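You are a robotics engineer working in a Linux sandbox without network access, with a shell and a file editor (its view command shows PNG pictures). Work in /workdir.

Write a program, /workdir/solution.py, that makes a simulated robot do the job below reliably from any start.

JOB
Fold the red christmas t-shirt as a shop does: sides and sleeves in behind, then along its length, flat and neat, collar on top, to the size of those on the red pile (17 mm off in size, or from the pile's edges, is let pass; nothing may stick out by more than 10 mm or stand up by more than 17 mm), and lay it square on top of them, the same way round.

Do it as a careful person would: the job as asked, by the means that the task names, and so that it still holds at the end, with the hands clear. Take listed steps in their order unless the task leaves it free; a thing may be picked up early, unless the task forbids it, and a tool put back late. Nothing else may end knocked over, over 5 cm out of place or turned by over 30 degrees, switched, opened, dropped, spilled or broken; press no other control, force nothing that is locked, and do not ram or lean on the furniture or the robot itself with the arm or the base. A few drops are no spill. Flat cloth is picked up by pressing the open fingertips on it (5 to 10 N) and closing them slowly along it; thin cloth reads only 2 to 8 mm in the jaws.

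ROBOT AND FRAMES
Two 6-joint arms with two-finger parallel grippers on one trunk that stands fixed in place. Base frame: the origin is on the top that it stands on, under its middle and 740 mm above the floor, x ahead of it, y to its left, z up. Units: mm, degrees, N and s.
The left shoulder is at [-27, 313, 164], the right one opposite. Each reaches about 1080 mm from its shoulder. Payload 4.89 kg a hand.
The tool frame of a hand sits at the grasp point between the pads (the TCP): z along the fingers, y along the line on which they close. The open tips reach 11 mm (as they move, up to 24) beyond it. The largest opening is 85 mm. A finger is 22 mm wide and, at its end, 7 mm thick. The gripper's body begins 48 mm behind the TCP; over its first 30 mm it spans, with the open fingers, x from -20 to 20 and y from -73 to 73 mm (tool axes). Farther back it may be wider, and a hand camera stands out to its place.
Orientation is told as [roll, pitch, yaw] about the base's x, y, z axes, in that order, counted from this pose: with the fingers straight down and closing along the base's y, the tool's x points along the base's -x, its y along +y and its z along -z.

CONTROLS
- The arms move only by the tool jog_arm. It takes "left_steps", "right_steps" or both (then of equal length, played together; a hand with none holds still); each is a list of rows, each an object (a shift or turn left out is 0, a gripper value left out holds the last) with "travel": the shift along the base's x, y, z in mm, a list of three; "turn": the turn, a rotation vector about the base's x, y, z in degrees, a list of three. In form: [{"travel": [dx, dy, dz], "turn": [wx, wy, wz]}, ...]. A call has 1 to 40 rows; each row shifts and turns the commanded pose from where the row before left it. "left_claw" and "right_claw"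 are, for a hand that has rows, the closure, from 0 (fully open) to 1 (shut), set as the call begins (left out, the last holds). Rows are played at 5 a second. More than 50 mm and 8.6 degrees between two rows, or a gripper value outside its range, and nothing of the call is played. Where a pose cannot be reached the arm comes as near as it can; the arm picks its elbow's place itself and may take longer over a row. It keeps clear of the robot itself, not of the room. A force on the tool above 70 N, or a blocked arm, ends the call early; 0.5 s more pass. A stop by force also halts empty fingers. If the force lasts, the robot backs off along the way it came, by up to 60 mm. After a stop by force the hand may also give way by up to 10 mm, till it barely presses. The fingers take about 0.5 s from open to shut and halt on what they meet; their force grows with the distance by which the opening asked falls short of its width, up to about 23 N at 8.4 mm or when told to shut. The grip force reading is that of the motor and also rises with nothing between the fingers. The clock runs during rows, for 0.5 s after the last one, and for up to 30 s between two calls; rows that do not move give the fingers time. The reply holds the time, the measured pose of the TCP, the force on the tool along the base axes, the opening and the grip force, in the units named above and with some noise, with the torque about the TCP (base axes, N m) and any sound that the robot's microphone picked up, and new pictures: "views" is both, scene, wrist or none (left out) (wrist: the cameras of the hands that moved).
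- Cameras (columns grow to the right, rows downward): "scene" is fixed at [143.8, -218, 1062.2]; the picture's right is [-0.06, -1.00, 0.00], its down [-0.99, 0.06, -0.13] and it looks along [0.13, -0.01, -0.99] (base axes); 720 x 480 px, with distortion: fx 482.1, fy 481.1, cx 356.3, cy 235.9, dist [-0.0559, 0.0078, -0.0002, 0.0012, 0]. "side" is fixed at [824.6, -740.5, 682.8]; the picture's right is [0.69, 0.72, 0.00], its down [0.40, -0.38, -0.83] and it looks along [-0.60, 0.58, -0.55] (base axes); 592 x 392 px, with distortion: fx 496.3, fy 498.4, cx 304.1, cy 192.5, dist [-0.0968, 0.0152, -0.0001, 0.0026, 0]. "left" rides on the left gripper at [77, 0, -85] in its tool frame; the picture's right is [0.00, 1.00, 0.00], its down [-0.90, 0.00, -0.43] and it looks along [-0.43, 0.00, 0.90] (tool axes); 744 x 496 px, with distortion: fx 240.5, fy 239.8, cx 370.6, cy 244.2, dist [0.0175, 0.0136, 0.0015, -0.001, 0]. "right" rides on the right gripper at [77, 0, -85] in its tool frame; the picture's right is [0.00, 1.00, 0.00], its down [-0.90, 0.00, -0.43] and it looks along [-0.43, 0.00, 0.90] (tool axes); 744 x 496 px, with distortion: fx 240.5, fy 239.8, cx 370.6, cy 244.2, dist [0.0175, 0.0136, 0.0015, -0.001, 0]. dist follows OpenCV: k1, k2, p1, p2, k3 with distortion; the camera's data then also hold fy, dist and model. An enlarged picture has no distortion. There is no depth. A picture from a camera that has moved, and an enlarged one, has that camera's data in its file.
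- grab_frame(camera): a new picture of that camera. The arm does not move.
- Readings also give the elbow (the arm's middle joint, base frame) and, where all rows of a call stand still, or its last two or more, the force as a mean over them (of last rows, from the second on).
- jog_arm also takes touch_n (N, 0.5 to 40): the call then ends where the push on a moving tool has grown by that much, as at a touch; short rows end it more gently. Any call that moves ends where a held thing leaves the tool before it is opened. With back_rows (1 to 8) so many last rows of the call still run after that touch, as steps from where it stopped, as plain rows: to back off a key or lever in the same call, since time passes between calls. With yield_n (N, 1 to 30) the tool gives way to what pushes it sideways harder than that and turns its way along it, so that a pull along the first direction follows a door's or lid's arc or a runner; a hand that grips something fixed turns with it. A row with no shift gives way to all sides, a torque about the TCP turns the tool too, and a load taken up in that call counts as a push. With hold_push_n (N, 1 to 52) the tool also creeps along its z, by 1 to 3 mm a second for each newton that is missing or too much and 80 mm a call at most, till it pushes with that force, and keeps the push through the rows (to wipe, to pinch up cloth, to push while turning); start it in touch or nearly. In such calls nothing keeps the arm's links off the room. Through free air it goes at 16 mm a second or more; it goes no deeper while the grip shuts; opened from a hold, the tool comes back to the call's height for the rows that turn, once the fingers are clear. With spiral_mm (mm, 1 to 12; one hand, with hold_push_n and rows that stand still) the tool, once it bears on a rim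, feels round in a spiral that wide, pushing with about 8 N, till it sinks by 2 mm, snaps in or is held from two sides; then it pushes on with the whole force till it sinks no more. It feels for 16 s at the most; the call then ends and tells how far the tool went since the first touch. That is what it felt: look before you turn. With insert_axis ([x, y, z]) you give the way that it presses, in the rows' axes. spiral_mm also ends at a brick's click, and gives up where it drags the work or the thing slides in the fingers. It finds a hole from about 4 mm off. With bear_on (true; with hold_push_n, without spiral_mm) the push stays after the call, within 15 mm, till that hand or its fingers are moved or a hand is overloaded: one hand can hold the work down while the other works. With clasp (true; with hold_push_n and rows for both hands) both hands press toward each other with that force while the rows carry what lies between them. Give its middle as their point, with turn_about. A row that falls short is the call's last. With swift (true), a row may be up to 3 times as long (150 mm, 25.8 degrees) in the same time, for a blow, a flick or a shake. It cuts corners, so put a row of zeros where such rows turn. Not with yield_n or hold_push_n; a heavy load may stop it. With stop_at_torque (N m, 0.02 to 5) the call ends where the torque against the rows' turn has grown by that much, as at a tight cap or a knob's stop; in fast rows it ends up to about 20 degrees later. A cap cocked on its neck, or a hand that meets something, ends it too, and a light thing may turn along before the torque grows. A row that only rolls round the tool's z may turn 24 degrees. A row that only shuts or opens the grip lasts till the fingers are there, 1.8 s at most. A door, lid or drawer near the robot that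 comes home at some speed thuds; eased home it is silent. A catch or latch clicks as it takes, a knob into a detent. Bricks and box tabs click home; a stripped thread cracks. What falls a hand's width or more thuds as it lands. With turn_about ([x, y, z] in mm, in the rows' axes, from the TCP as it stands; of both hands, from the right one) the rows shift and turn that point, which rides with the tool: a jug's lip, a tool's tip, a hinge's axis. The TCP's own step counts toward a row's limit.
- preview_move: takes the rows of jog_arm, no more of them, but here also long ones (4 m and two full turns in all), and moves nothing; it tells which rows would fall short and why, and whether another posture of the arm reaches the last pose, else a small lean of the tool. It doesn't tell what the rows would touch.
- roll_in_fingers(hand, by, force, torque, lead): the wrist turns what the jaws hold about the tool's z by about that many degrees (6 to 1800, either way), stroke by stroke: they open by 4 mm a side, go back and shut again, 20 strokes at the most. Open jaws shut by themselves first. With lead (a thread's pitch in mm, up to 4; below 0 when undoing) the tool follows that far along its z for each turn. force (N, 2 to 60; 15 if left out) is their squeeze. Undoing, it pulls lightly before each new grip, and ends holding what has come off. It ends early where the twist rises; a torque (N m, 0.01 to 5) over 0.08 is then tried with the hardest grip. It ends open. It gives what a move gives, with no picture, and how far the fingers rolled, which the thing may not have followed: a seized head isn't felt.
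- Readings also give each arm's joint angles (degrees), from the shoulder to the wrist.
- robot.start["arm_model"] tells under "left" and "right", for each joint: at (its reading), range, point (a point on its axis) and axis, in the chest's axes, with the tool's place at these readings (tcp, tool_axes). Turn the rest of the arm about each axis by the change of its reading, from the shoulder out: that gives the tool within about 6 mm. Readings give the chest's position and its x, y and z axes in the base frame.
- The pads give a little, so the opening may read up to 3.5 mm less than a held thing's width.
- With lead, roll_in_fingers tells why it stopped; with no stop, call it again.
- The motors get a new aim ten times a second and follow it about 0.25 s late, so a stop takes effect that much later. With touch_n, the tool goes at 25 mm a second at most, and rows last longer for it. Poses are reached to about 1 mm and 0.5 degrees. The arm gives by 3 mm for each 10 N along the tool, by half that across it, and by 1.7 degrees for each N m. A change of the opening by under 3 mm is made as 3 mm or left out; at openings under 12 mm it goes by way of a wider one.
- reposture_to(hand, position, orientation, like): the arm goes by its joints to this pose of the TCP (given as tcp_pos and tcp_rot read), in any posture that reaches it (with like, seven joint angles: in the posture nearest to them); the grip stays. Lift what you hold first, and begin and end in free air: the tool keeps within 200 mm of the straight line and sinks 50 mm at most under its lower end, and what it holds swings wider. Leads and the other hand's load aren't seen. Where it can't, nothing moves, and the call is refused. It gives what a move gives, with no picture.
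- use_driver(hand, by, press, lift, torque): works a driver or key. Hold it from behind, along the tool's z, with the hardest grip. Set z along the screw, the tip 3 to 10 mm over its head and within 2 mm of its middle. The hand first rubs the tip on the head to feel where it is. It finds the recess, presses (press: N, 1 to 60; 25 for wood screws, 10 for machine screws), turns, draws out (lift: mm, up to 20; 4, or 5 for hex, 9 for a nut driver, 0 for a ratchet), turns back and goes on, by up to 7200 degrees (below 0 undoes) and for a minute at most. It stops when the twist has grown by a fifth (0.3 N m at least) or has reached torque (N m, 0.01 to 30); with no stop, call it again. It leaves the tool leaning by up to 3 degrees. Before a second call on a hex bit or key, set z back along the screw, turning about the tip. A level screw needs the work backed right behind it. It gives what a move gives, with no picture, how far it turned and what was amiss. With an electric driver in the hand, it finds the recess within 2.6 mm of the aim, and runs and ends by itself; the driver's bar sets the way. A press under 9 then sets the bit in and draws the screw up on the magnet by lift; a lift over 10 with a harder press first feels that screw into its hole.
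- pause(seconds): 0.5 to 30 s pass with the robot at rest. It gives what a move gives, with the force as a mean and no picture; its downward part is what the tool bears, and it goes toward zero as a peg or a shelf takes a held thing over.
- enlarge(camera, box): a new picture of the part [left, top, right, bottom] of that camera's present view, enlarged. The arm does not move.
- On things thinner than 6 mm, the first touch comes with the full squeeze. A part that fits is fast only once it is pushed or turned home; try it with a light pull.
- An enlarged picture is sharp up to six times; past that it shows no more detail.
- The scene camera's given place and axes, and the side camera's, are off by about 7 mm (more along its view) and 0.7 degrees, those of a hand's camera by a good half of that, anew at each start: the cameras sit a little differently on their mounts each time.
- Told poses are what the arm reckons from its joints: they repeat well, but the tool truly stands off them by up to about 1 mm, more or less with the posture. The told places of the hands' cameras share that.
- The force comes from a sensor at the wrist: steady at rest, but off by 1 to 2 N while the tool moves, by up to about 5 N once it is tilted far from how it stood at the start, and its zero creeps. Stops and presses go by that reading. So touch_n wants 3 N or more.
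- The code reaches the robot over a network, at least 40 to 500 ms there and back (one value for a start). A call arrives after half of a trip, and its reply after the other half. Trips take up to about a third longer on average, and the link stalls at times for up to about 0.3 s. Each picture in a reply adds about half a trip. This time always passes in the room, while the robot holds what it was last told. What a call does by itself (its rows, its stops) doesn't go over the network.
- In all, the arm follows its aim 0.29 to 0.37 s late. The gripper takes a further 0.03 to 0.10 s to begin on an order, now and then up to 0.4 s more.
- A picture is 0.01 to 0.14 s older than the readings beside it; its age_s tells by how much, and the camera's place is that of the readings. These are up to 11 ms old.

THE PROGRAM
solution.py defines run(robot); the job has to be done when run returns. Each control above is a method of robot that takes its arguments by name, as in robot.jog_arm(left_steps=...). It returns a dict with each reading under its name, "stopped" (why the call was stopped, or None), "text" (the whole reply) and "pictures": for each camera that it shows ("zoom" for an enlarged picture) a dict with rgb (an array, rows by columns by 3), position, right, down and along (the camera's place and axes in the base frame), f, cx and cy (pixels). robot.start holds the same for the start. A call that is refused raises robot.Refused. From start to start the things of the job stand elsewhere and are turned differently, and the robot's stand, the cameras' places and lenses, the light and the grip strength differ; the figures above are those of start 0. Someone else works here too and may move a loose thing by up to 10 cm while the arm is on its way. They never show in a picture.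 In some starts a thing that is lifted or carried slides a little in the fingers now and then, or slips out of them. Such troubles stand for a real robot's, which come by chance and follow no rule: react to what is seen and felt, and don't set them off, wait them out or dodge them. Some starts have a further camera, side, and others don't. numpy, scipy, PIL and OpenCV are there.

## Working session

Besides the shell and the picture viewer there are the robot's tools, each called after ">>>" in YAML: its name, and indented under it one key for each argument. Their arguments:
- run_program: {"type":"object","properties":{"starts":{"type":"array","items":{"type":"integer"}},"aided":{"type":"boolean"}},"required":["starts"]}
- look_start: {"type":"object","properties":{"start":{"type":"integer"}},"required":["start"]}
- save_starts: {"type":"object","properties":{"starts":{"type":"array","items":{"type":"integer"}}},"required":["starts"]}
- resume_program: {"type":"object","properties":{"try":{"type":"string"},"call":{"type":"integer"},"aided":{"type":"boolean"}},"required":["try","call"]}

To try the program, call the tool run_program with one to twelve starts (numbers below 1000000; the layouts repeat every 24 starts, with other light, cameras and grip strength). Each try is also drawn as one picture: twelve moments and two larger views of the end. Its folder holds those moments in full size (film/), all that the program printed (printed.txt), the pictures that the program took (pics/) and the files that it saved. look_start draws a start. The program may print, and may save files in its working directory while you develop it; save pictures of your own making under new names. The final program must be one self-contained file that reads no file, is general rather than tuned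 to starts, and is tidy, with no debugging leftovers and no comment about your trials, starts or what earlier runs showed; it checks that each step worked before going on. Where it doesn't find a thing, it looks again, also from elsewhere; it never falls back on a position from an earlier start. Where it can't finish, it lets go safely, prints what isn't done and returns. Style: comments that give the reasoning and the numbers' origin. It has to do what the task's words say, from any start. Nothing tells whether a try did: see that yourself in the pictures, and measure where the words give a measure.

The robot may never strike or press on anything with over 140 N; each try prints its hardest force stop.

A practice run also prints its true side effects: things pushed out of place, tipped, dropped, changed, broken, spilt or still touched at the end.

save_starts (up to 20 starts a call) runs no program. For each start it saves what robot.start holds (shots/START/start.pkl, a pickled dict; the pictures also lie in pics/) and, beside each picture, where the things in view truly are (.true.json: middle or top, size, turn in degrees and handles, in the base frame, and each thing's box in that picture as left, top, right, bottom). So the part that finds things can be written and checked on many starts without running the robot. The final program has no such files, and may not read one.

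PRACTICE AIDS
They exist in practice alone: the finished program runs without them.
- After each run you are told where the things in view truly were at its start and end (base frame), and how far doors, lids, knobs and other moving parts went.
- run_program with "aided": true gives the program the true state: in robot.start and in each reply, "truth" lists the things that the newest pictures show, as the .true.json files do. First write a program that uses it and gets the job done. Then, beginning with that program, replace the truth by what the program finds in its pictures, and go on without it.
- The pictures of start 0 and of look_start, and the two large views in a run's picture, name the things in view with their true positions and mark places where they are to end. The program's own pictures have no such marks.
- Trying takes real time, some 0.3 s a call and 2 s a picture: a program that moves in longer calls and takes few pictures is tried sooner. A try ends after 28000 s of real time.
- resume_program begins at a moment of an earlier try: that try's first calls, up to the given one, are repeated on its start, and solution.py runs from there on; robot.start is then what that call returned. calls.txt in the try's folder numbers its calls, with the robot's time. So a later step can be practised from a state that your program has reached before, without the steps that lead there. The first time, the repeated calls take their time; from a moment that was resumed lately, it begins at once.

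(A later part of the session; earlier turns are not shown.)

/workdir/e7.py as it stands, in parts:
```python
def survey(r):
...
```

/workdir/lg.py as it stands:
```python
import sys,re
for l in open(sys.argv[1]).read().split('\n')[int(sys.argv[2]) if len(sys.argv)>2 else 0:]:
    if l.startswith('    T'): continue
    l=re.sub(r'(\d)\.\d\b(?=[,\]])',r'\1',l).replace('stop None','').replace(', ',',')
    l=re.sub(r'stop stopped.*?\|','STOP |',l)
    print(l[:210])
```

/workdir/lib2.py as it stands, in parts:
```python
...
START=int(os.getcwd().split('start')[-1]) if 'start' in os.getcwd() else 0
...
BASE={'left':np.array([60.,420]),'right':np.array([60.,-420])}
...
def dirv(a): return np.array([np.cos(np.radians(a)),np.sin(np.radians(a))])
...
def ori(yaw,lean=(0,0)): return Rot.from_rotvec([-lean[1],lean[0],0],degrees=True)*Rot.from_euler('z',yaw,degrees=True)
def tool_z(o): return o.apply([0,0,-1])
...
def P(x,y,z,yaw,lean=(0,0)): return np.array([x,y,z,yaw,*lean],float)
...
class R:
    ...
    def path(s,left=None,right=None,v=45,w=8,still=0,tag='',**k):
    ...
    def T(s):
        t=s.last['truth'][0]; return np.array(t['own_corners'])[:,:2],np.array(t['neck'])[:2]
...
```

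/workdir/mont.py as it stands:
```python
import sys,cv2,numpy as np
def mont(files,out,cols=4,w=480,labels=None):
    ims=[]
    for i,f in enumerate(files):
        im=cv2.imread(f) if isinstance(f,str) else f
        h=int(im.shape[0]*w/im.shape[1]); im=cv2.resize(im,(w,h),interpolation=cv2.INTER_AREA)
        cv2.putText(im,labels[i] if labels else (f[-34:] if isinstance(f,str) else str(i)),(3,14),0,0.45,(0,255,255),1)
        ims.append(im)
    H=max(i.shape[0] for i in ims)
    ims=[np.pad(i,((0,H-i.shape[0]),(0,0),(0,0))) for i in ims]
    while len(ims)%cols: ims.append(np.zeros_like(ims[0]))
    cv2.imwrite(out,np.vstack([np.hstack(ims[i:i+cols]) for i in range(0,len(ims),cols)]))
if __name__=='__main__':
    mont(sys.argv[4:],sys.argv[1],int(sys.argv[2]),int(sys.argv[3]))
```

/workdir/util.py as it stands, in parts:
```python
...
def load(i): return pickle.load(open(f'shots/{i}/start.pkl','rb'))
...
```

View /workdir/v/m.png

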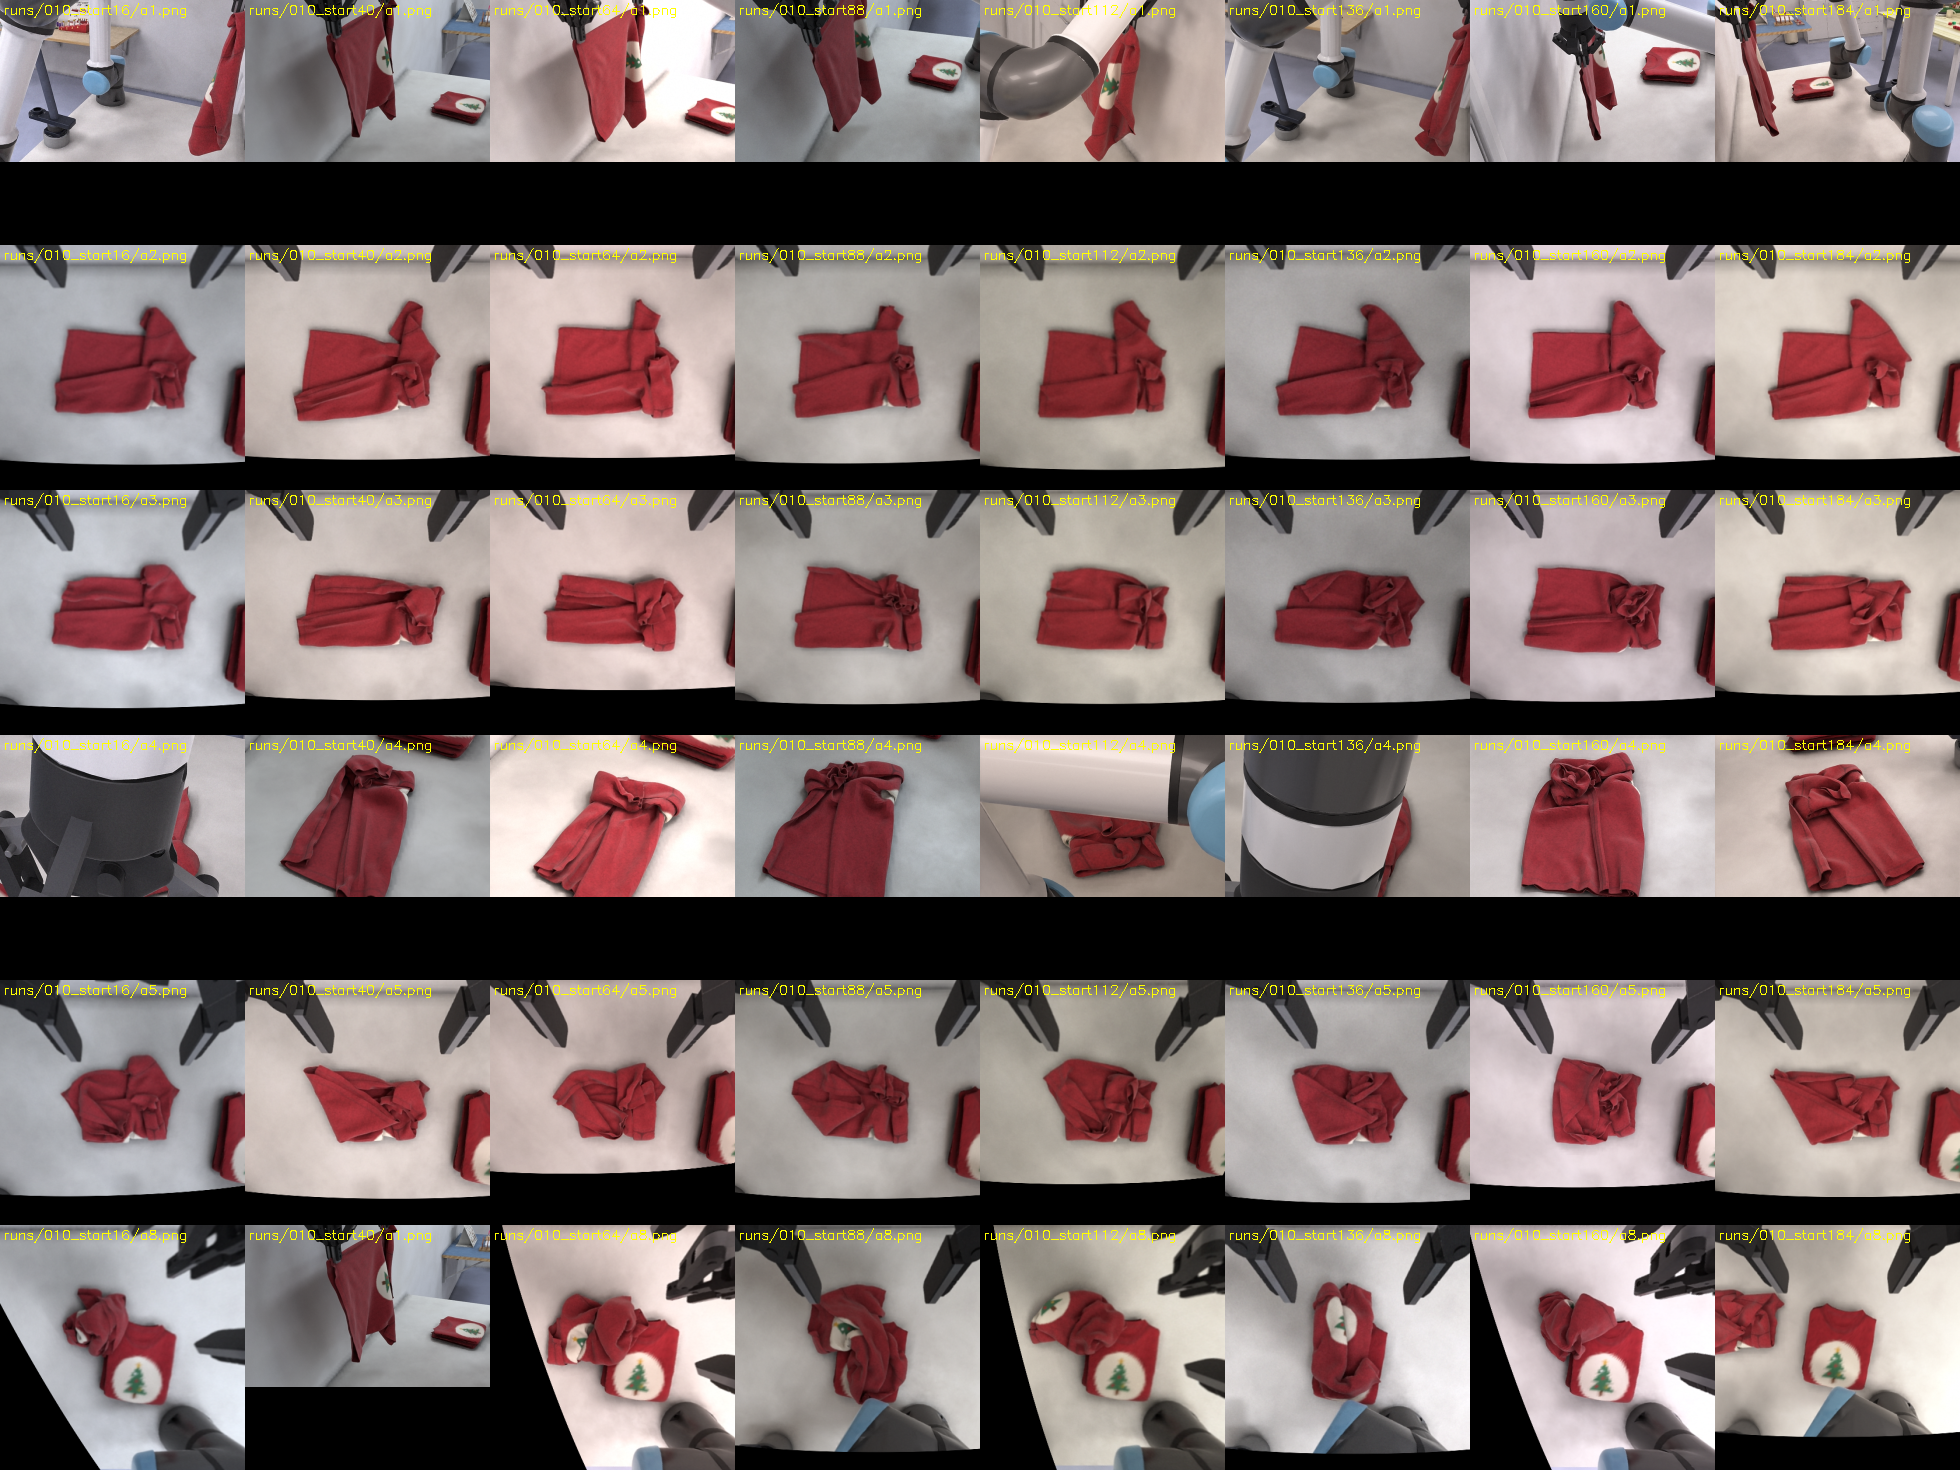

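```bash
cd /workdir && python3 lg.py runs/010_start208/log.txt | cut -c1-170; grep span runs/010_*/log.txt; python3 mont.py v/m.png 5 390 $(for i in 208 232 20 44; do for k in g1 g2 g3 g4 g5; do echo runs/010_start$i/$k.png; done; done); python3 mont.py v/m2.png 3 600 runs/010_start160/a[234].png runs/010_start64/a[124].png
```

```text
down t 4.7 | l [492,269,354] [0,0,0] F[0,0,0] gap 85.3 g0 | r [369,8,26] [0,0,124] F[1,-1,4] gap 50.5 g1 top 72.0
shut t 6.0 | l [492,269,354] [0,0,0] F[0,0,0] gap 85.3 g0 | r [370,8,29] [0,0,125] F[0,0,6] gap 4.3 g21 top 70.0
hang t 9.7 | l [492,269,354] [0,0,0] F[0,0,0] gap 85.3 g0 | r [378,88,580] [0,0,94] F[0,0,0] gap 4.3 g20 top 578.0
     ['right hand out of reach,approached as far as the arm can: row 14 (row 14: joint 3 at its end (1 is at the shoulder); short by 18.0 mm and 1.0 degrees)']
tail t 12.8 | l [492,269,354] [0,0,0] F[0,0,0] gap 85.3 g0 | r [380,-150,324] [0,0,90] F[0,0,0] gap 4.3 g20 top 321.0
look t 14.8 | l [446,150,323] [0,15,0] F[0,2,0] gap 85.3 g0 | r [380,-149,323] [0,0,90] F[0,0,0] gap 4.3 g21 top 321.0
 t 16.1 | l [446,150,323] [0,15,0] F[0,1,0] gap 85.3 g0 | r [380,-149,323] [0,0,90] F[1,0,0] gap 4.3 g21 top 321.0
tail [391.   92] [[ 397. -174.]
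 [ 300.   76.]
 [ 395.   95.]
 [ 385. -150.]]
down t 19.0 | l [386,83,25] [0,0,-26] F[0,0,7] gap 40.9 g1 | r [380,-149,324] [0,0,90] F[0,0,0] gap 4.3 g21 top 321.0
shut t 20.4 | l [387,83,27] [0,0,-26] F[-1,-1,6] gap 3.2 g20 | r [380,-149,323] [0,0,90] F[0,0,0] gap 4.3 g20 top 321.0
lift t 24.0 | l [300,329,421] [-4,2,-90] F[0,0,0] gap 3.2 g21 | r [301,-100,424] [0,0,90] F[1,0,0] gap 4.3 g21 top 423.0
stretch t 25.9 | l [302,347,422] [-5,2,-90] F[0,-2,0] gap 3.2 g21 | r [300,-119,424] [0,0,90] F[1,2,0] gap 4.3 g21 top 423.0
     ["stopped in row 4 (right hand): the force on the tool changed by as much as was asked; the commanded pose now lies on the row's line,as far along as the tool got"]
span 466.4335646022762
lay t 30.2 | l [238,337,35] [-18,8,-91] F[0,1,0] gap 3.2 g21 | r [230,-111,37] [0,0,90] F[1,1,0] gap 4.3 g22 top 36.0
open t 31.7 | l [238,337,35] [-18,8,-91] F[0,1,0] gap 25.2 g0 | r [230,-111,37] [0,0,90] F[1,0,0] gap 25.2 g0 top 35.0
look t 36.0 | l [486,100,403] [0,15,0] F[0,1,0] gap 25.2 g0 | r [400,-449,323] [0,0,90] F[1,0,0] gap 25.2 g0 top 30.0
 t 37.6 | l [486,100,403] [0,15,0] F[0,2,0] gap 85.3 g0 | r [400,-449,323] [0,0,90] F[0,0,0] gap 25.2 g0 top 30.0
real 276.3276798725128

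runs/010_start20/log.txt:span 463.52571596691666
runs/010_start208/log.txt:span 466.4335646022762
runs/010_start232/log.txt:span 466.6031939310402
runs/010_start44/log.txt:span 468.39960094700314
```

View /workdir/v/m.png

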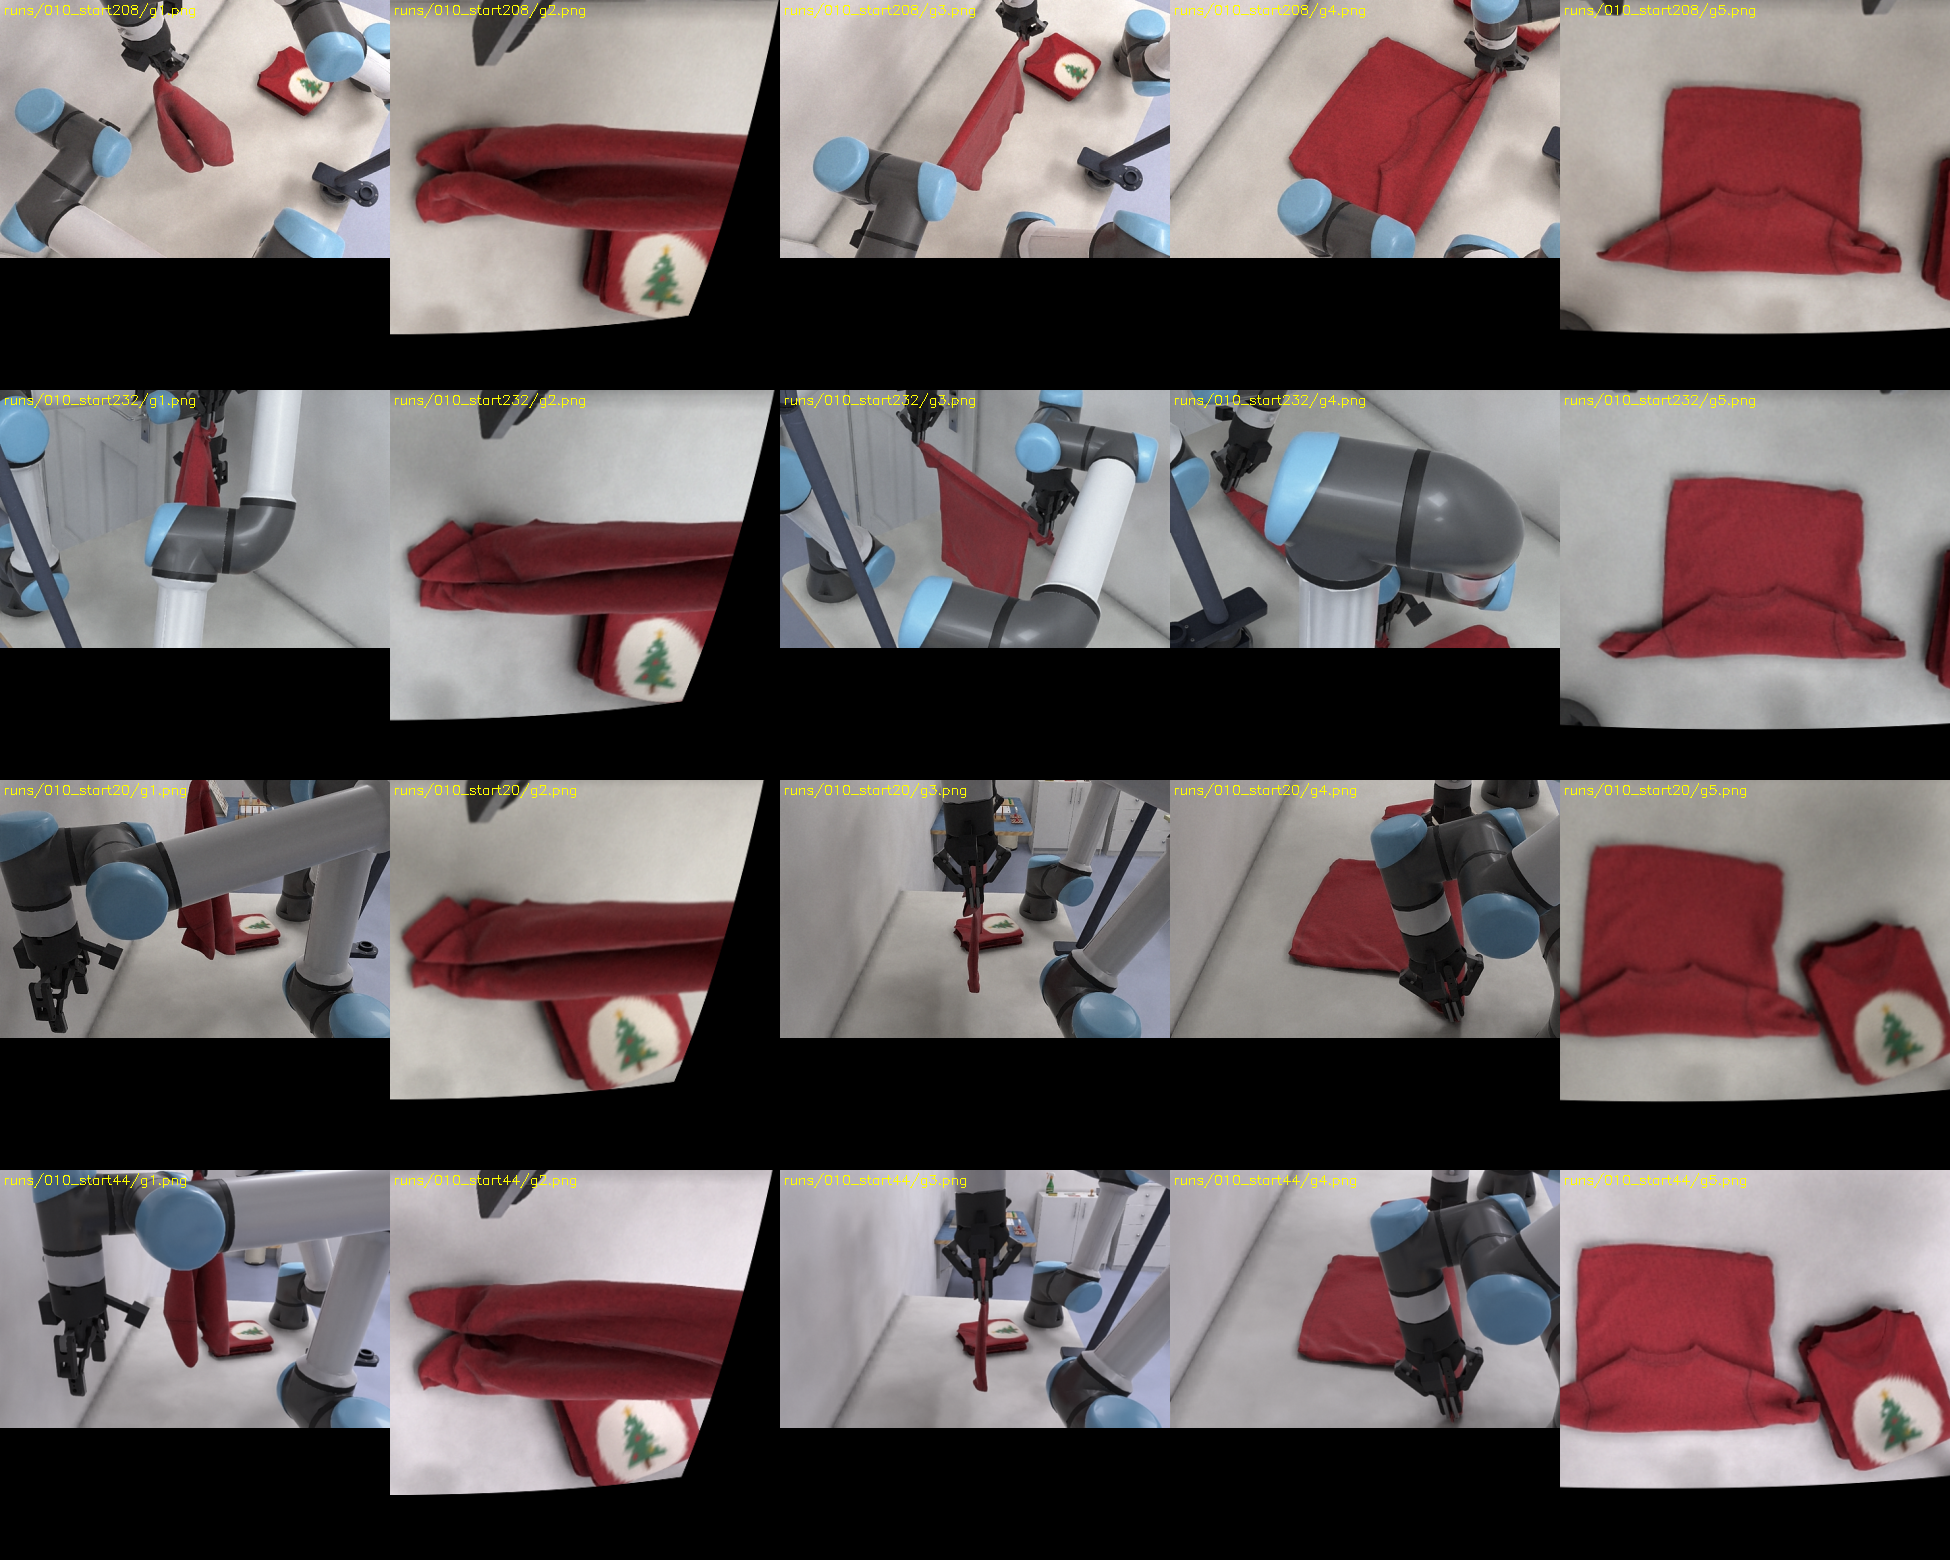

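View /workdir/v/m2.png

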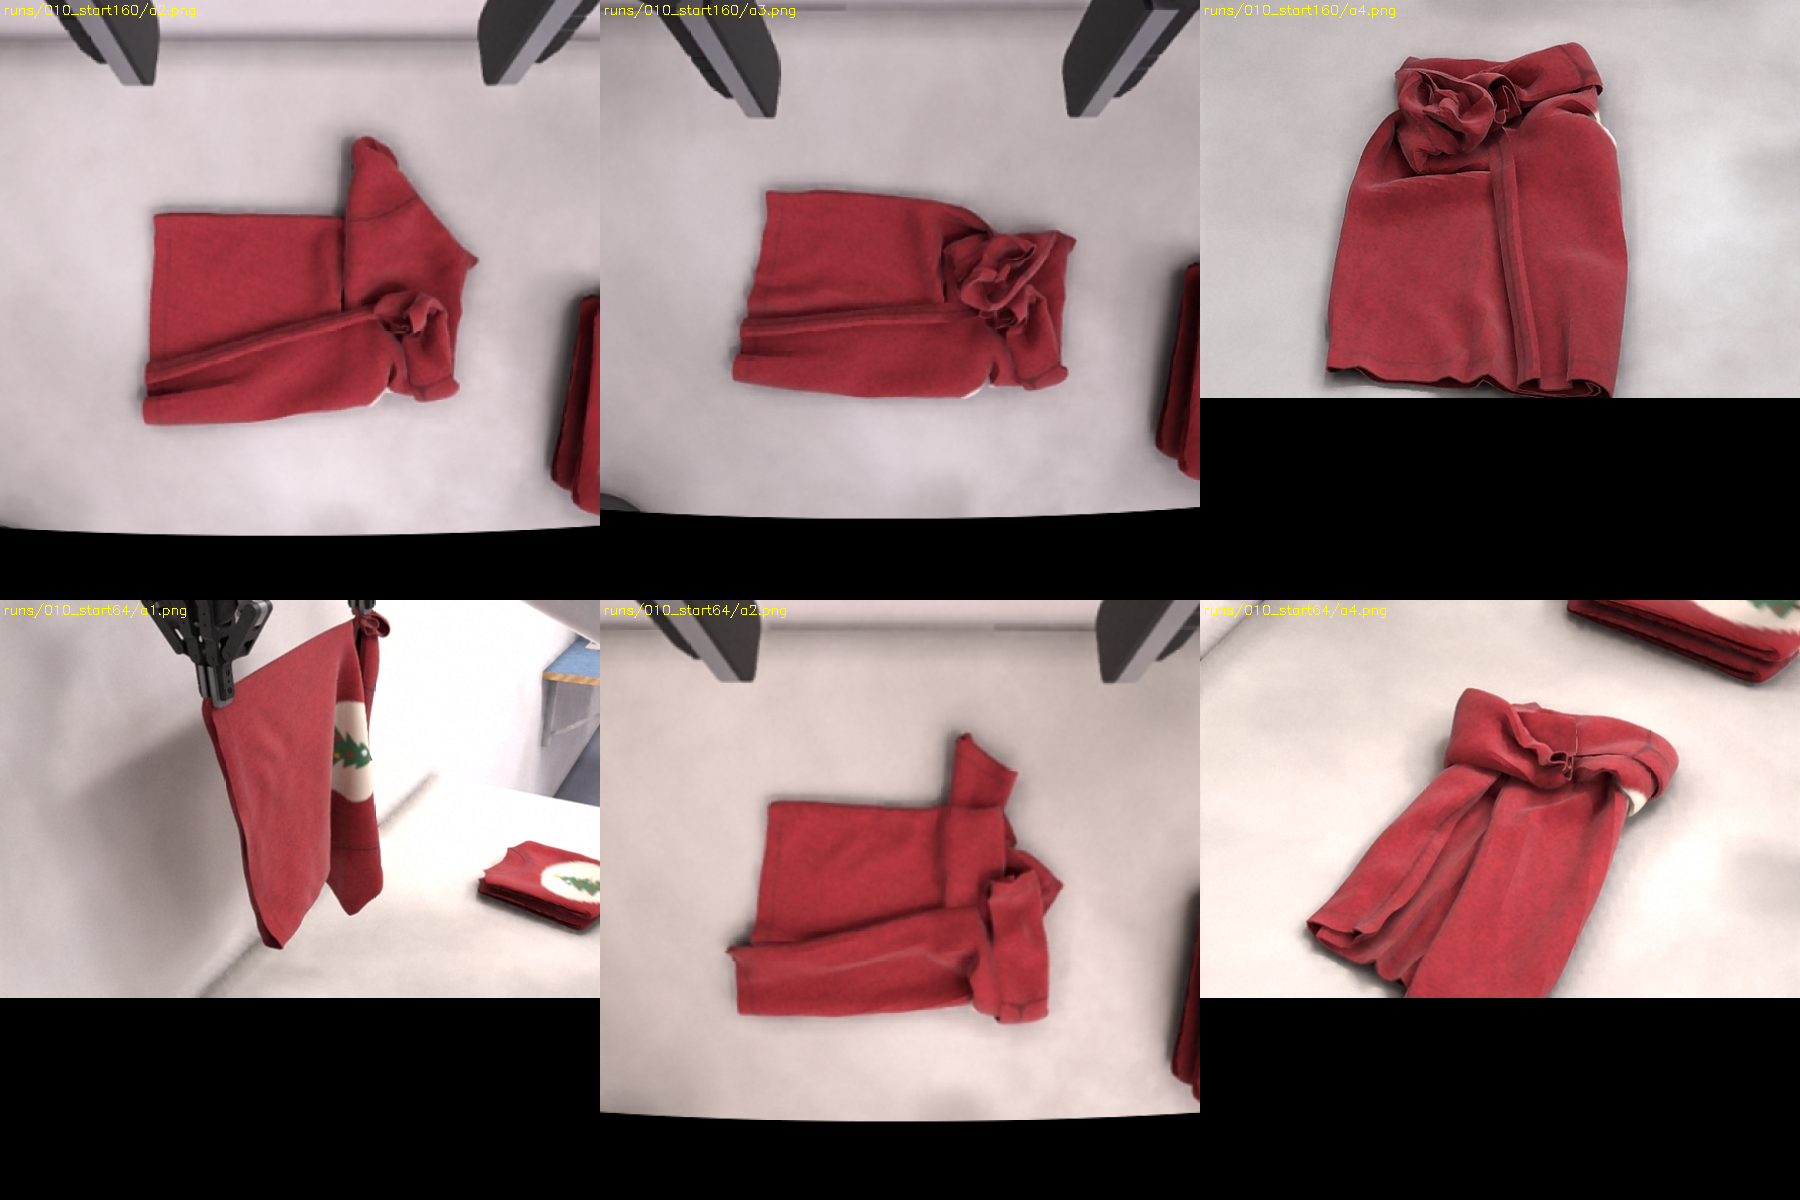

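```bash
cd /workdir
cat > arm.py <<'E'
import numpy as np
from scipy.spatial.transform import Rotation as Rot
BASES=np.array([[60.,420,0],[60.,-420,0]]); SIDE=(-1,1); UP=np.array([0,0,1.])
TIP=24
def norm(v): return np.sqrt((v*v).sum(-1,keepdims=True))
def axes(w):
    """w[...,6] = tip xyz, yaw, lean xy -> tool axes x,y,z"""
    y=np.radians(w[...,3]); l=np.radians(w[...,4:6]); t=norm(l)+1e-9
    k=np.concatenate([-l[...,1:],l[...,:1],0*t],-1)/t
    def rot(v): return v*np.cos(t)+np.cross(k,v)*np.sin(t)+k*(k*v).sum(-1,keepdims=True)*(1-np.cos(t))
    X=rot(np.stack([-np.cos(y),-np.sin(y),0*y],-1)); Y=rot(np.stack([-np.sin(y),np.cos(y),0*y],-1))
    return X,Y,np.cross(X,Y)
def arm(i,w,gap=0):
    X,Y,Z=axes(w); tip=w[...,:3]; tcp=tip-TIP*Z; W3=tcp-242*Z; B=BASES[i]; s=SIDE[i]
    d=W3-B; r=norm(d[...,:2])
    th=np.arctan2(d[...,1:2],d[...,:1])-s*np.arcsin(np.minimum(133.3/r,1))
    h=np.concatenate([np.cos(th),np.sin(th),0*th],-1); n=s*np.cross(UP,h)
    e=s*np.cross(Z,n); e=e/norm(e); W2=W3-100*e
    S=B+164*UP; a=((W2-S)*h).sum(-1,keepdims=True); b=(W2-S)[...,2:]; D=np.hypot(a,b)
    up=np.arctan2(b,a)+np.arccos(np.clip((425**2+D*D-392.2**2)/(2*425*D),-1,1))
    E=S+425*(np.cos(up)*h+np.sin(up)*UP); W1=S+a*h+b*UP
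    j6=np.degrees(np.arctan2(-(Y*e).sum(-1),-(X*e).sum(-1)))
    return dict(X=X,Y=Y,Z=Z,tip=tip,tcp=tcp,W3=W3,W2=W2,W1=W1,E=E,S=S+0*E,n=n,e=e,D=D[...,0],r=r[...,0],th=np.degrees(th[...,0]),up=np.degrees(up[...,0]),j6=j6)
if __name__=='__main__':
    from util import *
    for k in (0,5,16):
        s=load(k)
        for i,h in enumerate(('left','right')):
            w=np.array([*s[h+'_tcp_pos'],s[h+'_tcp_rot'][2],0,0]); w[2]-=24
            a=arm(i,w); print(s[h+'_joint angles'],a['th'].round(1),(90-a['up']).round(1),a['j6'].round(1),s[h+'_elbow'],(a['E']+7*a['n']).round(),s[h+'_tcp_rot'])
E
python3 arm.py; grep -h "joint angles" -r runs/010_start16/calls.txt | head -3; head -c 600 runs/010_start16/calls.txt
```

```text
[39.1, 19.7, 0.0, 65.8, 85.5, 90.0, 39.1] -39.2 19.7 39.2 [167.1, 324.1, 564.1] [167. 324. 564.] [0.0, 0.0, 0.0]
[-40.3, -2.8, 0.0, 97.0, 94.2, 89.9, -40.3] -40.2 -2.7 40.2 [49.0, -400.9, 589.0] [  49. -402.  589.] [0.0, -0.1, 0.0]
[-47.7, -11.2, 0.0, 98.6, 87.4, 90.0, -47.5] 47.6 -11.1 -47.5 [10.1, 354.0, 581.1] [ 10. 355. 581.] [0.0, 0.0, 0.1]
[41.4, 8.1, 0.0, 84.4, 92.6, 90.0, 41.4] 41.5 8.2 -41.5 [101.1, -375.0, 584.9] [ 101. -375.  585.] [0.0, 0.0, 0.0]
[-0.2, -9.5, 0.0, 101.9, 92.4, 90.0, -0.2] 0.0 -9.5 -0.0 [-9.9, 413.0, 583.1] [-10. 413. 583.] [0.0, 0.0, 0.0]
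[11.8, 2.3, 0.0, 90.6, 92.8, 90.0, 11.8] 11.8 2.2 -11.8 [75.0, -410.0, 589.1] [  75. -410.  589.] [0.0, 0.1, 0.0]
1 4.7 s jog_arm
2 6.4 s jog_arm
3 12.8 s jog_arm
4 13.9 s jog_arm
5 15.0 s jog_arm
6 18.5 s jog_arm
7 20.6 s jog_arm
8 21.8 s jog_arm
9 26.0 s jog_arm
10 27.2 s jog_arm
11 27.2 s enlarge
12 33.2 s jog_arm
13 34.8 s jog_arm
14 36.1 s jog_arm
15 39.6 s jog_arm
16 41.0 s jog_arm
17 45.2 s jog_arm
18 46.9 s jog_arm
19 48.8 s jog_arm
20 49.9 s jog_arm
21 51.2 s jog_arm
22 54.9 s jog_arm
23 56.4 s jog_arm
24 56.5 s enlarge
25 60.8 s jog_arm
26 62.5 s jog_arm
27 63.6 s jog_arm
28 66.3 s jog_arm
29 67.3 s jog_arm
30 68.6 s jog_arm
31 71.3 s jog_arm
32 72.8 s jog_arm
33 73.0 s enlarge
34 75.7 s jog_arm
```

```bash
cd /workdir && cat > e9.py <<'E'
def job(r):
    rng=np.random.default_rng(START); out=[]
    op=[85,30,0][VAR%3]
    r.path(left=[P(380,260,200,0)],right=[P(380,-260,200,0)],left_claw=1-op/85,right_claw=1-op/85)
    w0={h:r.w[h].copy() for h in BASE}
    def lean(m): return dirv(rng.uniform(0,360))*m*np.sqrt(rng.uniform())
    for it in range(260):
        kind=rng.choice(['base','post','two','two']); G={}
        h=rng.choice(['left','right']); sg=1 if h=='left' else -1
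        z=rng.choice([0,0,45,rng.uniform(0,450)])
        if kind=='base':
            d=dirv(-sg*rng.uniform(-20,110)); G[h]=P(*(BASE[h]+d*rng.uniform(60,160)),z,-sg*rng.uniform(-100,170),lean(35)+d*10)
        elif kind=='post':
            G[h]=P(rng.uniform(-80,90),sg*rng.uniform(-280,100),z,-sg*rng.uniform(-100,170),lean(40))
        else:
            c=np.array([rng.uniform(100,450),rng.uniform(-350,350)]); d=dirv(rng.uniform(-10,190))*rng.uniform(20,80)
            G['left']=P(*(c+d),z,-rng.uniform(-100,190),lean(25)); G['right']=P(*(c-d),max(0,z+rng.choice([0,0,rng.uniform(-200,200)])),rng.uniform(-100,190),lean(25))
        rows={};W={}
        ts=1-(1-np.arange(41)/40)**1.5
        for h in BASE:
            W[h]=w0[h]+(G.get(h,w0[h])-w0[h])*ts[:,None]
            if h in G:
                O=[ori(w[3],w[4:]) for w in W[h]]; T=[w[:3]-tool_z(o)*TIP for w,o in zip(W[h],O)]
                rows[h+'_steps']=[{'travel':(T[i+1]-T[i]).tolist(),'turn':(O[i+1]*O[i].inv()).as_rotvec(degrees=True).tolist()} for i in range(40)]
        try: t=r.r.preview_move(**rows)['text']
        except Exception as e: t='EXC '+str(e)
        out.append((kind,op,W['left'],W['right'],t))
    pickle.dump(out,open('survey.pkl','wb'))
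E
cat lib2.py e9.py > solution.py
```

```text
(no output)
```

>>> run_program:
  starts: [0,24,48,1,25,49]

```text
start 0: the program ran to its end; ended at 26 s after 261 calls; force stops 0; side effects: none; picture: runs/011_start0/film.png
truly, at the start (base frame, mm): red christmas t-shirt middle [228.0, -138.0, 26.0], its own corners (two of the hem, then the upper outer ends) [[211.0, -130.0, 1.0], [241.0, -189.0, 1.0], [260.0, -227.0, 5.0], [167.0, -60.0, 1.0]], the middle of its top edge [220.0, -252.0, 1.0], 24% lying open
truly, at the end (base frame, mm): red christmas t-shirt middle [228.0, -138.0, 26.0], its own corners (two of the hem, then the upper outer ends) [[211.0, -130.0, 1.0], [241.0, -189.0, 1.0], [260.0, -227.0, 5.0], [167.0, -60.0, 1.0]], the middle of its top edge [220.0, -252.0, 1.0], 24% lying open; folded red t-shirt middle [128.0, 219.0, 31.0], turned 116.0 degrees; folded red t-shirt middle [121.0, 214.0, 10.0], turned 114.0 degrees

start 24: the program ran to its end; ended at 51 s after 261 calls; force stops 0; side effects: none; picture: runs/011_start24/film.png
truly, at the start (base frame, mm): red christmas t-shirt middle [228.0, -138.0, 26.0], its own corners (two of the hem, then the upper outer ends) [[211.0, -130.0, 1.0], [241.0, -189.0, 1.0], [260.0, -227.0, 5.0], [167.0, -60.0, 1.0]], the middle of its top edge [220.0, -252.0, 1.0], 24% lying open
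truly, at the end (base frame, mm): red christmas t-shirt middle [228.0, -138.0, 26.0], its own corners (two of the hem, then the upper outer ends) [[211.0, -130.0, 1.0], [241.0, -189.0, 1.0], [260.0, -227.0, 5.0], [167.0, -60.0, 1.0]], the middle of its top edge [220.0, -252.0, 1.0], 24% lying open; folded red t-shirt middle [128.0, 219.0, 31.0], turned 116.0 degrees; folded red t-shirt middle [121.0, 214.0, 10.0], turned 114.0 degrees

start 48: the program ran to its end; ended at 97 s after 261 calls; force stops 0; side effects: none; picture: runs/011_start48/film.png
truly, at the start (base frame, mm): red christmas t-shirt middle [228.0, -137.0, 26.0], its own corners (two of the hem, then the upper outer ends) [[211.0, -130.0, 1.0], [241.0, -189.0, 1.0], [260.0, -227.0, 5.0], [167.0, -60.0, 1.0]], the middle of its top edge [221.0, -252.0, 1.0], 24% lying open
truly, at the end (base frame, mm): red christmas t-shirt middle [228.0, -137.0, 26.0], its own corners (two of the hem, then the upper outer ends) [[211.0, -130.0, 1.0], [241.0, -189.0, 1.0], [260.0, -227.0, 5.0], [167.0, -60.0, 1.0]], the middle of its top edge [221.0, -252.0, 1.0], 24% lying open; folded red t-shirt middle [128.0, 219.0, 31.0], turned 116.0 degrees; folded red t-shirt middle [121.0, 214.0, 10.0], turned 114.0 degrees

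start 1: the program ran to its end; ended at 39 s after 261 calls; force stops 0; side effects: none; picture: runs/011_start1/film.png
truly, at the start (base frame, mm): red christmas t-shirt middle [124.0, -143.0, 26.0], its own corners (two of the hem, then the upper outer ends) [[105.0, -142.0, 1.0], [155.0, -186.0, 1.0], [187.0, -214.0, 5.0], [39.0, -93.0, 1.0]], the middle of its top edge [160.0, -252.0, 1.0], 24% lying open
truly, at the end (base frame, mm): red christmas t-shirt middle [124.0, -143.0, 26.0], its own corners (two of the hem, then the upper outer ends) [[105.0, -142.0, 1.0], [155.0, -186.0, 1.0], [187.0, -214.0, 5.0], [39.0, -93.0, 1.0]], the middle of its top edge [160.0, -252.0, 1.0], 24% lying open; folded red t-shirt middle [194.0, 184.0, 31.0], turned 114.0 degrees; folded red t-shirt middle [186.0, 177.0, 10.0], turned 111.0 degrees

start 25: the program ran to its end; ended at 86 s after 261 calls; force stops 0; side effects: none; picture: runs/011_start25/film.png
truly, at the start (base frame, mm): red christmas t-shirt middle [124.0, -143.0, 26.0], its own corners (two of the hem, then the upper outer ends) [[105.0, -142.0, 1.0], [155.0, -186.0, 1.0], [187.0, -214.0, 5.0], [39.0, -93.0, 1.0]], the middle of its top edge [160.0, -252.0, 1.0], 24% lying open; folded red t-shirt middle [194.0, 184.0, 31.0], turned 114.0 degrees; folded red t-shirt middle [186.0, 177.0, 10.0], turned 111.0 degrees
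truly, at the end (base frame, mm): red christmas t-shirt middle [124.0, -143.0, 26.0], its own corners (two of the hem, then the upper outer ends) [[105.0, -142.0, 1.0], [155.0, -186.0, 1.0], [187.0, -214.0, 5.0], [39.0, -93.0, 1.0]], the middle of its top edge [160.0, -252.0, 1.0], 24% lying open; folded red t-shirt middle [194.0, 184.0, 31.0], turned 114.0 degrees; folded red t-shirt middle [186.0, 177.0, 10.0], turned 111.0 degrees

start 49: the program ran to its end; ended at 50 s after 261 calls; force stops 0; side effects: none; picture: runs/011_start49/film.png
truly, at the start (base frame, mm): red christmas t-shirt middle [124.0, -143.0, 26.0], its own corners (two of the hem, then the upper outer ends) [[105.0, -142.0, 1.0], [155.0, -186.0, 1.0], [187.0, -214.0, 5.0], [39.0, -93.0, 1.0]], the middle of its top edge [160.0, -252.0, 1.0], 24% lying open; folded red t-shirt middle [194.0, 184.0, 31.0], turned 114.0 degrees; folded red t-shirt middle [186.0, 177.0, 10.0], turned 111.0 degrees
truly, at the end (base frame, mm): red christmas t-shirt middle [124.0, -143.0, 26.0], its own corners (two of the hem, then the upper outer ends) [[105.0, -142.0, 1.0], [155.0, -186.0, 1.0], [187.0, -214.0, 5.0], [39.0, -93.0, 1.0]], the middle of its top edge [160.0, -252.0, 1.0], 24% lying open; folded red t-shirt middle [194.0, 184.0, 31.0], turned 114.0 degrees; folded red t-shirt middle [186.0, 177.0, 10.0], turned 111.0 degrees
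```

```bash
cd /workdir; cat > fit0.py <<'E'
import pickle,glob,re,collections,numpy as np
D=[]
for f in glob.glob('runs/011_*/survey.pkl'): D+=pickle.load(open(f,'rb'))
C=collections.Counter(); 
for k,op,L,R,t in D: C[(k,re.sub(r'[\d.]+','#',t)[:230])]+=1
for k,v in C.most_common(22): print(v,k)
E
python3 fit0.py
```

```text
423 (np.str_('two'), 'every row is in reach')
90 (np.str_('base'), 'every row is in reach')
70 (np.str_('post'), 'every row is in reach')
36 (np.str_('two'), 'left hand would fall short: row # (row #: the arm would meet the other arm; short by # mm and # degrees; another posture of the arm reaches the last pose)')
24 (np.str_('two'), 'right hand would fall short: row # (row #: the arm would meet the other arm; short by # mm and # degrees; another posture of the arm reaches the last pose)')
14 (np.str_('base'), "left hand would fall short: row #, #, #, #, #, #, #, #, #, #, #, #, #, #, #, #, #, #, #, #, # (row #: the arm would meet the robot's body; short by # mm and # degrees; no clear posture reaches the last pose from here)")
11 (np.str_('base'), "left hand would fall short: row #, #, #, #, #, #, #, #, #, #, #, #, #, #, #, #, #, #, #, #, #, # (row #: the arm would meet the robot's body; short by # mm and # degrees; no clear posture reaches the last pose from here)")
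11 (np.str_('base'), "right hand would fall short: row #, #, #, #, #, #, #, #, #, #, #, #, #, #, #, #, #, #, #, #, # (row #: the arm would meet the robot's body; short by # mm and # degrees; no clear posture reaches the last pose from here)")
10 (np.str_('base'), "right hand would fall short: row #, #, #, #, #, #, #, #, #, #, #, #, #, #, #, #, #, #, #, #, #, #, # (row #: the arm would meet the robot's body; short by # mm and # degrees; no clear posture reaches the last pose from here)")
10 (np.str_('base'), "left hand would fall short: row #, #, #, #, #, #, #, #, #, #, #, #, #, #, #, #, #, #, # (row #: the arm would meet the robot's body; short by # mm and # degrees; no clear posture reaches the last pose from here)")
10 (np.str_('post'), "right hand would fall short: row #, #, #, #, #, #, #, #, #, #, #, #, #, # (row #: the arm would meet the robot's body; short by # mm and # degrees; no clear posture reaches the last pose from here)")
9 (np.str_('base'), "right hand would fall short: row #, #, #, #, #, #, #, #, #, #, #, #, #, #, #, #, #, #, #, # (row #: the arm would meet the robot's body; short by # mm and # degrees; no clear posture reaches the last pose from here)")
9 (np.str_('base'), "left hand would fall short: row #, #, #, #, #, #, #, #, #, #, #, #, #, #, #, #, #, #, #, # (row #: the arm would meet the robot's body; short by # mm and # degrees; no clear posture reaches the last pose from here)")
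9 (np.str_('base'), "left hand would fall short: row #, #, #, #, #, #, #, #, #, #, #, #, #, #, #, #, #, #, #, #, #, #, # (row #: the arm would meet the robot's body; short by # mm and # degrees; no clear posture reaches the last pose from here)")
9 (np.str_('base'), "left hand would fall short: row #, #, #, #, #, #, #, #, #, #, #, #, #, #, #, #, #, #, #, #, #, #, #, # (row #: the arm would meet the robot's body; short by # mm and # degrees; no clear posture reaches the last pose from here)")
8 (np.str_('post'), "right hand would fall short: row #, #, #, #, #, #, #, #, #, # (row #: the arm would meet the robot's body; short by # mm and # degrees; no clear posture reaches the last pose from here)")
8 (np.str_('base'), "right hand would fall short: row #, #, #, #, #, #, #, #, #, #, #, #, #, #, #, #, #, #, #, #, #, #, #, # (row #: the arm would meet the robot's body; short by # mm and # degrees; no clear posture reaches the last pose from here)")
8 (np.str_('post'), "right hand would fall short: row #, #, #, #, #, #, #, #, #, #, #, # (row #: the arm would meet the robot's body; short by # mm and # degrees; no clear posture reaches the last pose from here)")
7 (np.str_('base'), "left hand would fall short: row #, #, #, #, #, #, #, #, #, #, #, #, #, #, #, #, # (row #: the arm would meet the robot's body; short by # mm and # degrees; no clear posture reaches the last pose from here)")
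7 (np.str_('base'), "left hand would fall short: row #, #, #, #, #, #, #, #, #, #, #, #, #, #, #, # (row #: the arm would meet the robot's body; short by # mm and # degrees; no clear posture reaches the last pose from here)")
7 (np.str_('base'), "left hand would fall short: row #, #, #, #, #, #, #, #, #, #, #, #, #, #, # (row #: the arm would meet the robot's body; short by # mm and # degrees; no clear posture reaches the last pose from here; it does with the tool turned b")
7 (np.str_('two'), 'left hand would fall short: row # (row #: the arm would meet the other arm; short by # mm and # degrees; another posture of the arm reaches the last pose)\nright hand would fall short: row # (row #: the arm would meet the other arm')
```

```bash
cd /workdir && cat > fit0.py <<'E'
import pickle,glob,re,collections,numpy as np
from arm import *
D=[]
for f in sorted(glob.glob('runs/011_*/survey.pkl')): D+=[(f,*d) for d in pickle.load(open(f,'rb'))]
C=collections.Counter(); S=[]
for f,k,op,L,R,t in D:
    m=re.findall(r'(\w+) hand would fall short: row ([\d, ]+) \(row (\d+): ([^;)]*)',t)
    if m:
        m=min(m,key=lambda m:int(m[1].split(',')[0])); row=int(m[1].split(',')[0]); why=m[3]
        S.append((f,k,op,L,R,row,why,m[0])); C[(str(k),why,row==40)]+=1
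    else: S.append((f,k,op,L,R,41,'ok',''))
if __name__=='__main__':
    for k,v in C.most_common(): print(v,k)
    print([t[-1][:400] for t in D if 'other arm' in t[-1]][:3])
    print([s[5] for s in S if 'other arm' in s[6]])
E
python3 fit0.py
```

```text
291 ('base', "the arm would meet the robot's body", False)
223 ('post', "the arm would meet the robot's body", False)
204 ('two', 'the arm would meet the other arm', False)
150 ('two', "the arm would meet the robot's body", False)
83 ('post', 'the arm would meet the other arm', False)
8 ('base', "the arm can't take that pose from this posture", False)
7 ('two', 'joint 6 at its end (1 is at the shoulder', False)
4 ('base', 'joint 6 at its end (1 is at the shoulder', False)
4 ('two', 'joint 3 at its end (1 is at the shoulder', False)
2 ('two', "the arm can't take that pose from this posture", False)
1 ('post', 'joint 3 at its end (1 is at the shoulder', False)
['left hand would fall short: row 23 (row 23: the arm would meet the other arm; short by 4.0 mm and 0.0 degrees; no clear posture reaches the last pose from here; it does with the tool turned by [-15.0, -3.0, -2.0] degrees about the base axes)', 'left hand would fall short: row 31, 32 (row 31: the arm would meet the other arm; short by 5.0 mm and 1.0 degrees; no clear posture reaches the last pose from here)', 'left hand would fall short: row 34 (row 34: the arm would meet the other arm; short by 4.0 mm and 1.0 degrees; no clear posture reaches the last pose from here; it does with the tool turned by [10.0, -28.0, -5.0] degrees about the base axes)\nright hand would fall short: row 31, 32, 33, 34 (row 31: joint 6 at its end (1 is at the shoulder); short by 3.0 mm and 2.0 degrees; another posture of the ar']
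[23, 31, 28, 33, 31, 39, 29, 33, 28, 22, 38, 29, 25, 29, 21, 22, 32, 29, 30, 23, 34, 25, 24, 29, 25, 29, 27, 26, 29, 25, 27, 29, 29, 21, 25, 32, 28, 26, 25, 22, 24, 32, 37, 30, 20, 34, 31, 34, 27, 31, 28, 27, 36, 28, 31, 30, 28, 28, 29, 31, 23, 30, 22, 34, 29, 32, 29, 21, 31, 34, 30, 34, 30, 28, 28, 23, 27, 26, 26, 29, 31, 23, 28, 24, 28, 29, 31, 32, 30, 30, 30, 26, 27, 38, 38, 39, 29, 27, 24, 32, 26, 29, 20, 35, 35, 32, 27, 35, 25, 24, 28, 23, 27, 30, 24, 23, 29, 29, 24, 27, 27, 28, 38, 25, 27, 26, 25, 35, 34, 30, 26, 28, 35, 21, 23, 29, 32, 26, 29, 26, 30, 30, 28, 29, 27, 31, 34, 26, 28, 29, 33, 30, 36, 30, 21, 30, 28, 26, 27, 24, 32, 31, 26, 35, 28, 22, 34, 30, 24, 30, 29, 26, 37, 22, 38, 22, 27, 29, 35, 30, 34, 25, 35, 25, 29, 30, 25, 29, 24, 32, 27, 23, 26, 37, 30, 37, 28, 29, 28, 27, 29, 35, 33, 26, 31, 32, 27, 28, 22, 21, 36, 38, 25, 29, 30, 27, 33, 31, 25, 25, 30, 31, 29, 35, 33, 27, 32, 29, 24, 34, 30, 31, 30, 27, 35, 26, 26, 27, 34, 24, 21, 25, 23, 29, 27, 27, 29, 27, 28, 35, 26, 30, 32, 26, 32, 26, 21, 37, 31, 27, 28, 33, 36, 31, 39, 31, 26, 27, 24, 24, 30, 24, 32, 28, 27, 33, 30, 29, 35, 25, 32, 34, 29, 35, 33, 24, 32]
```

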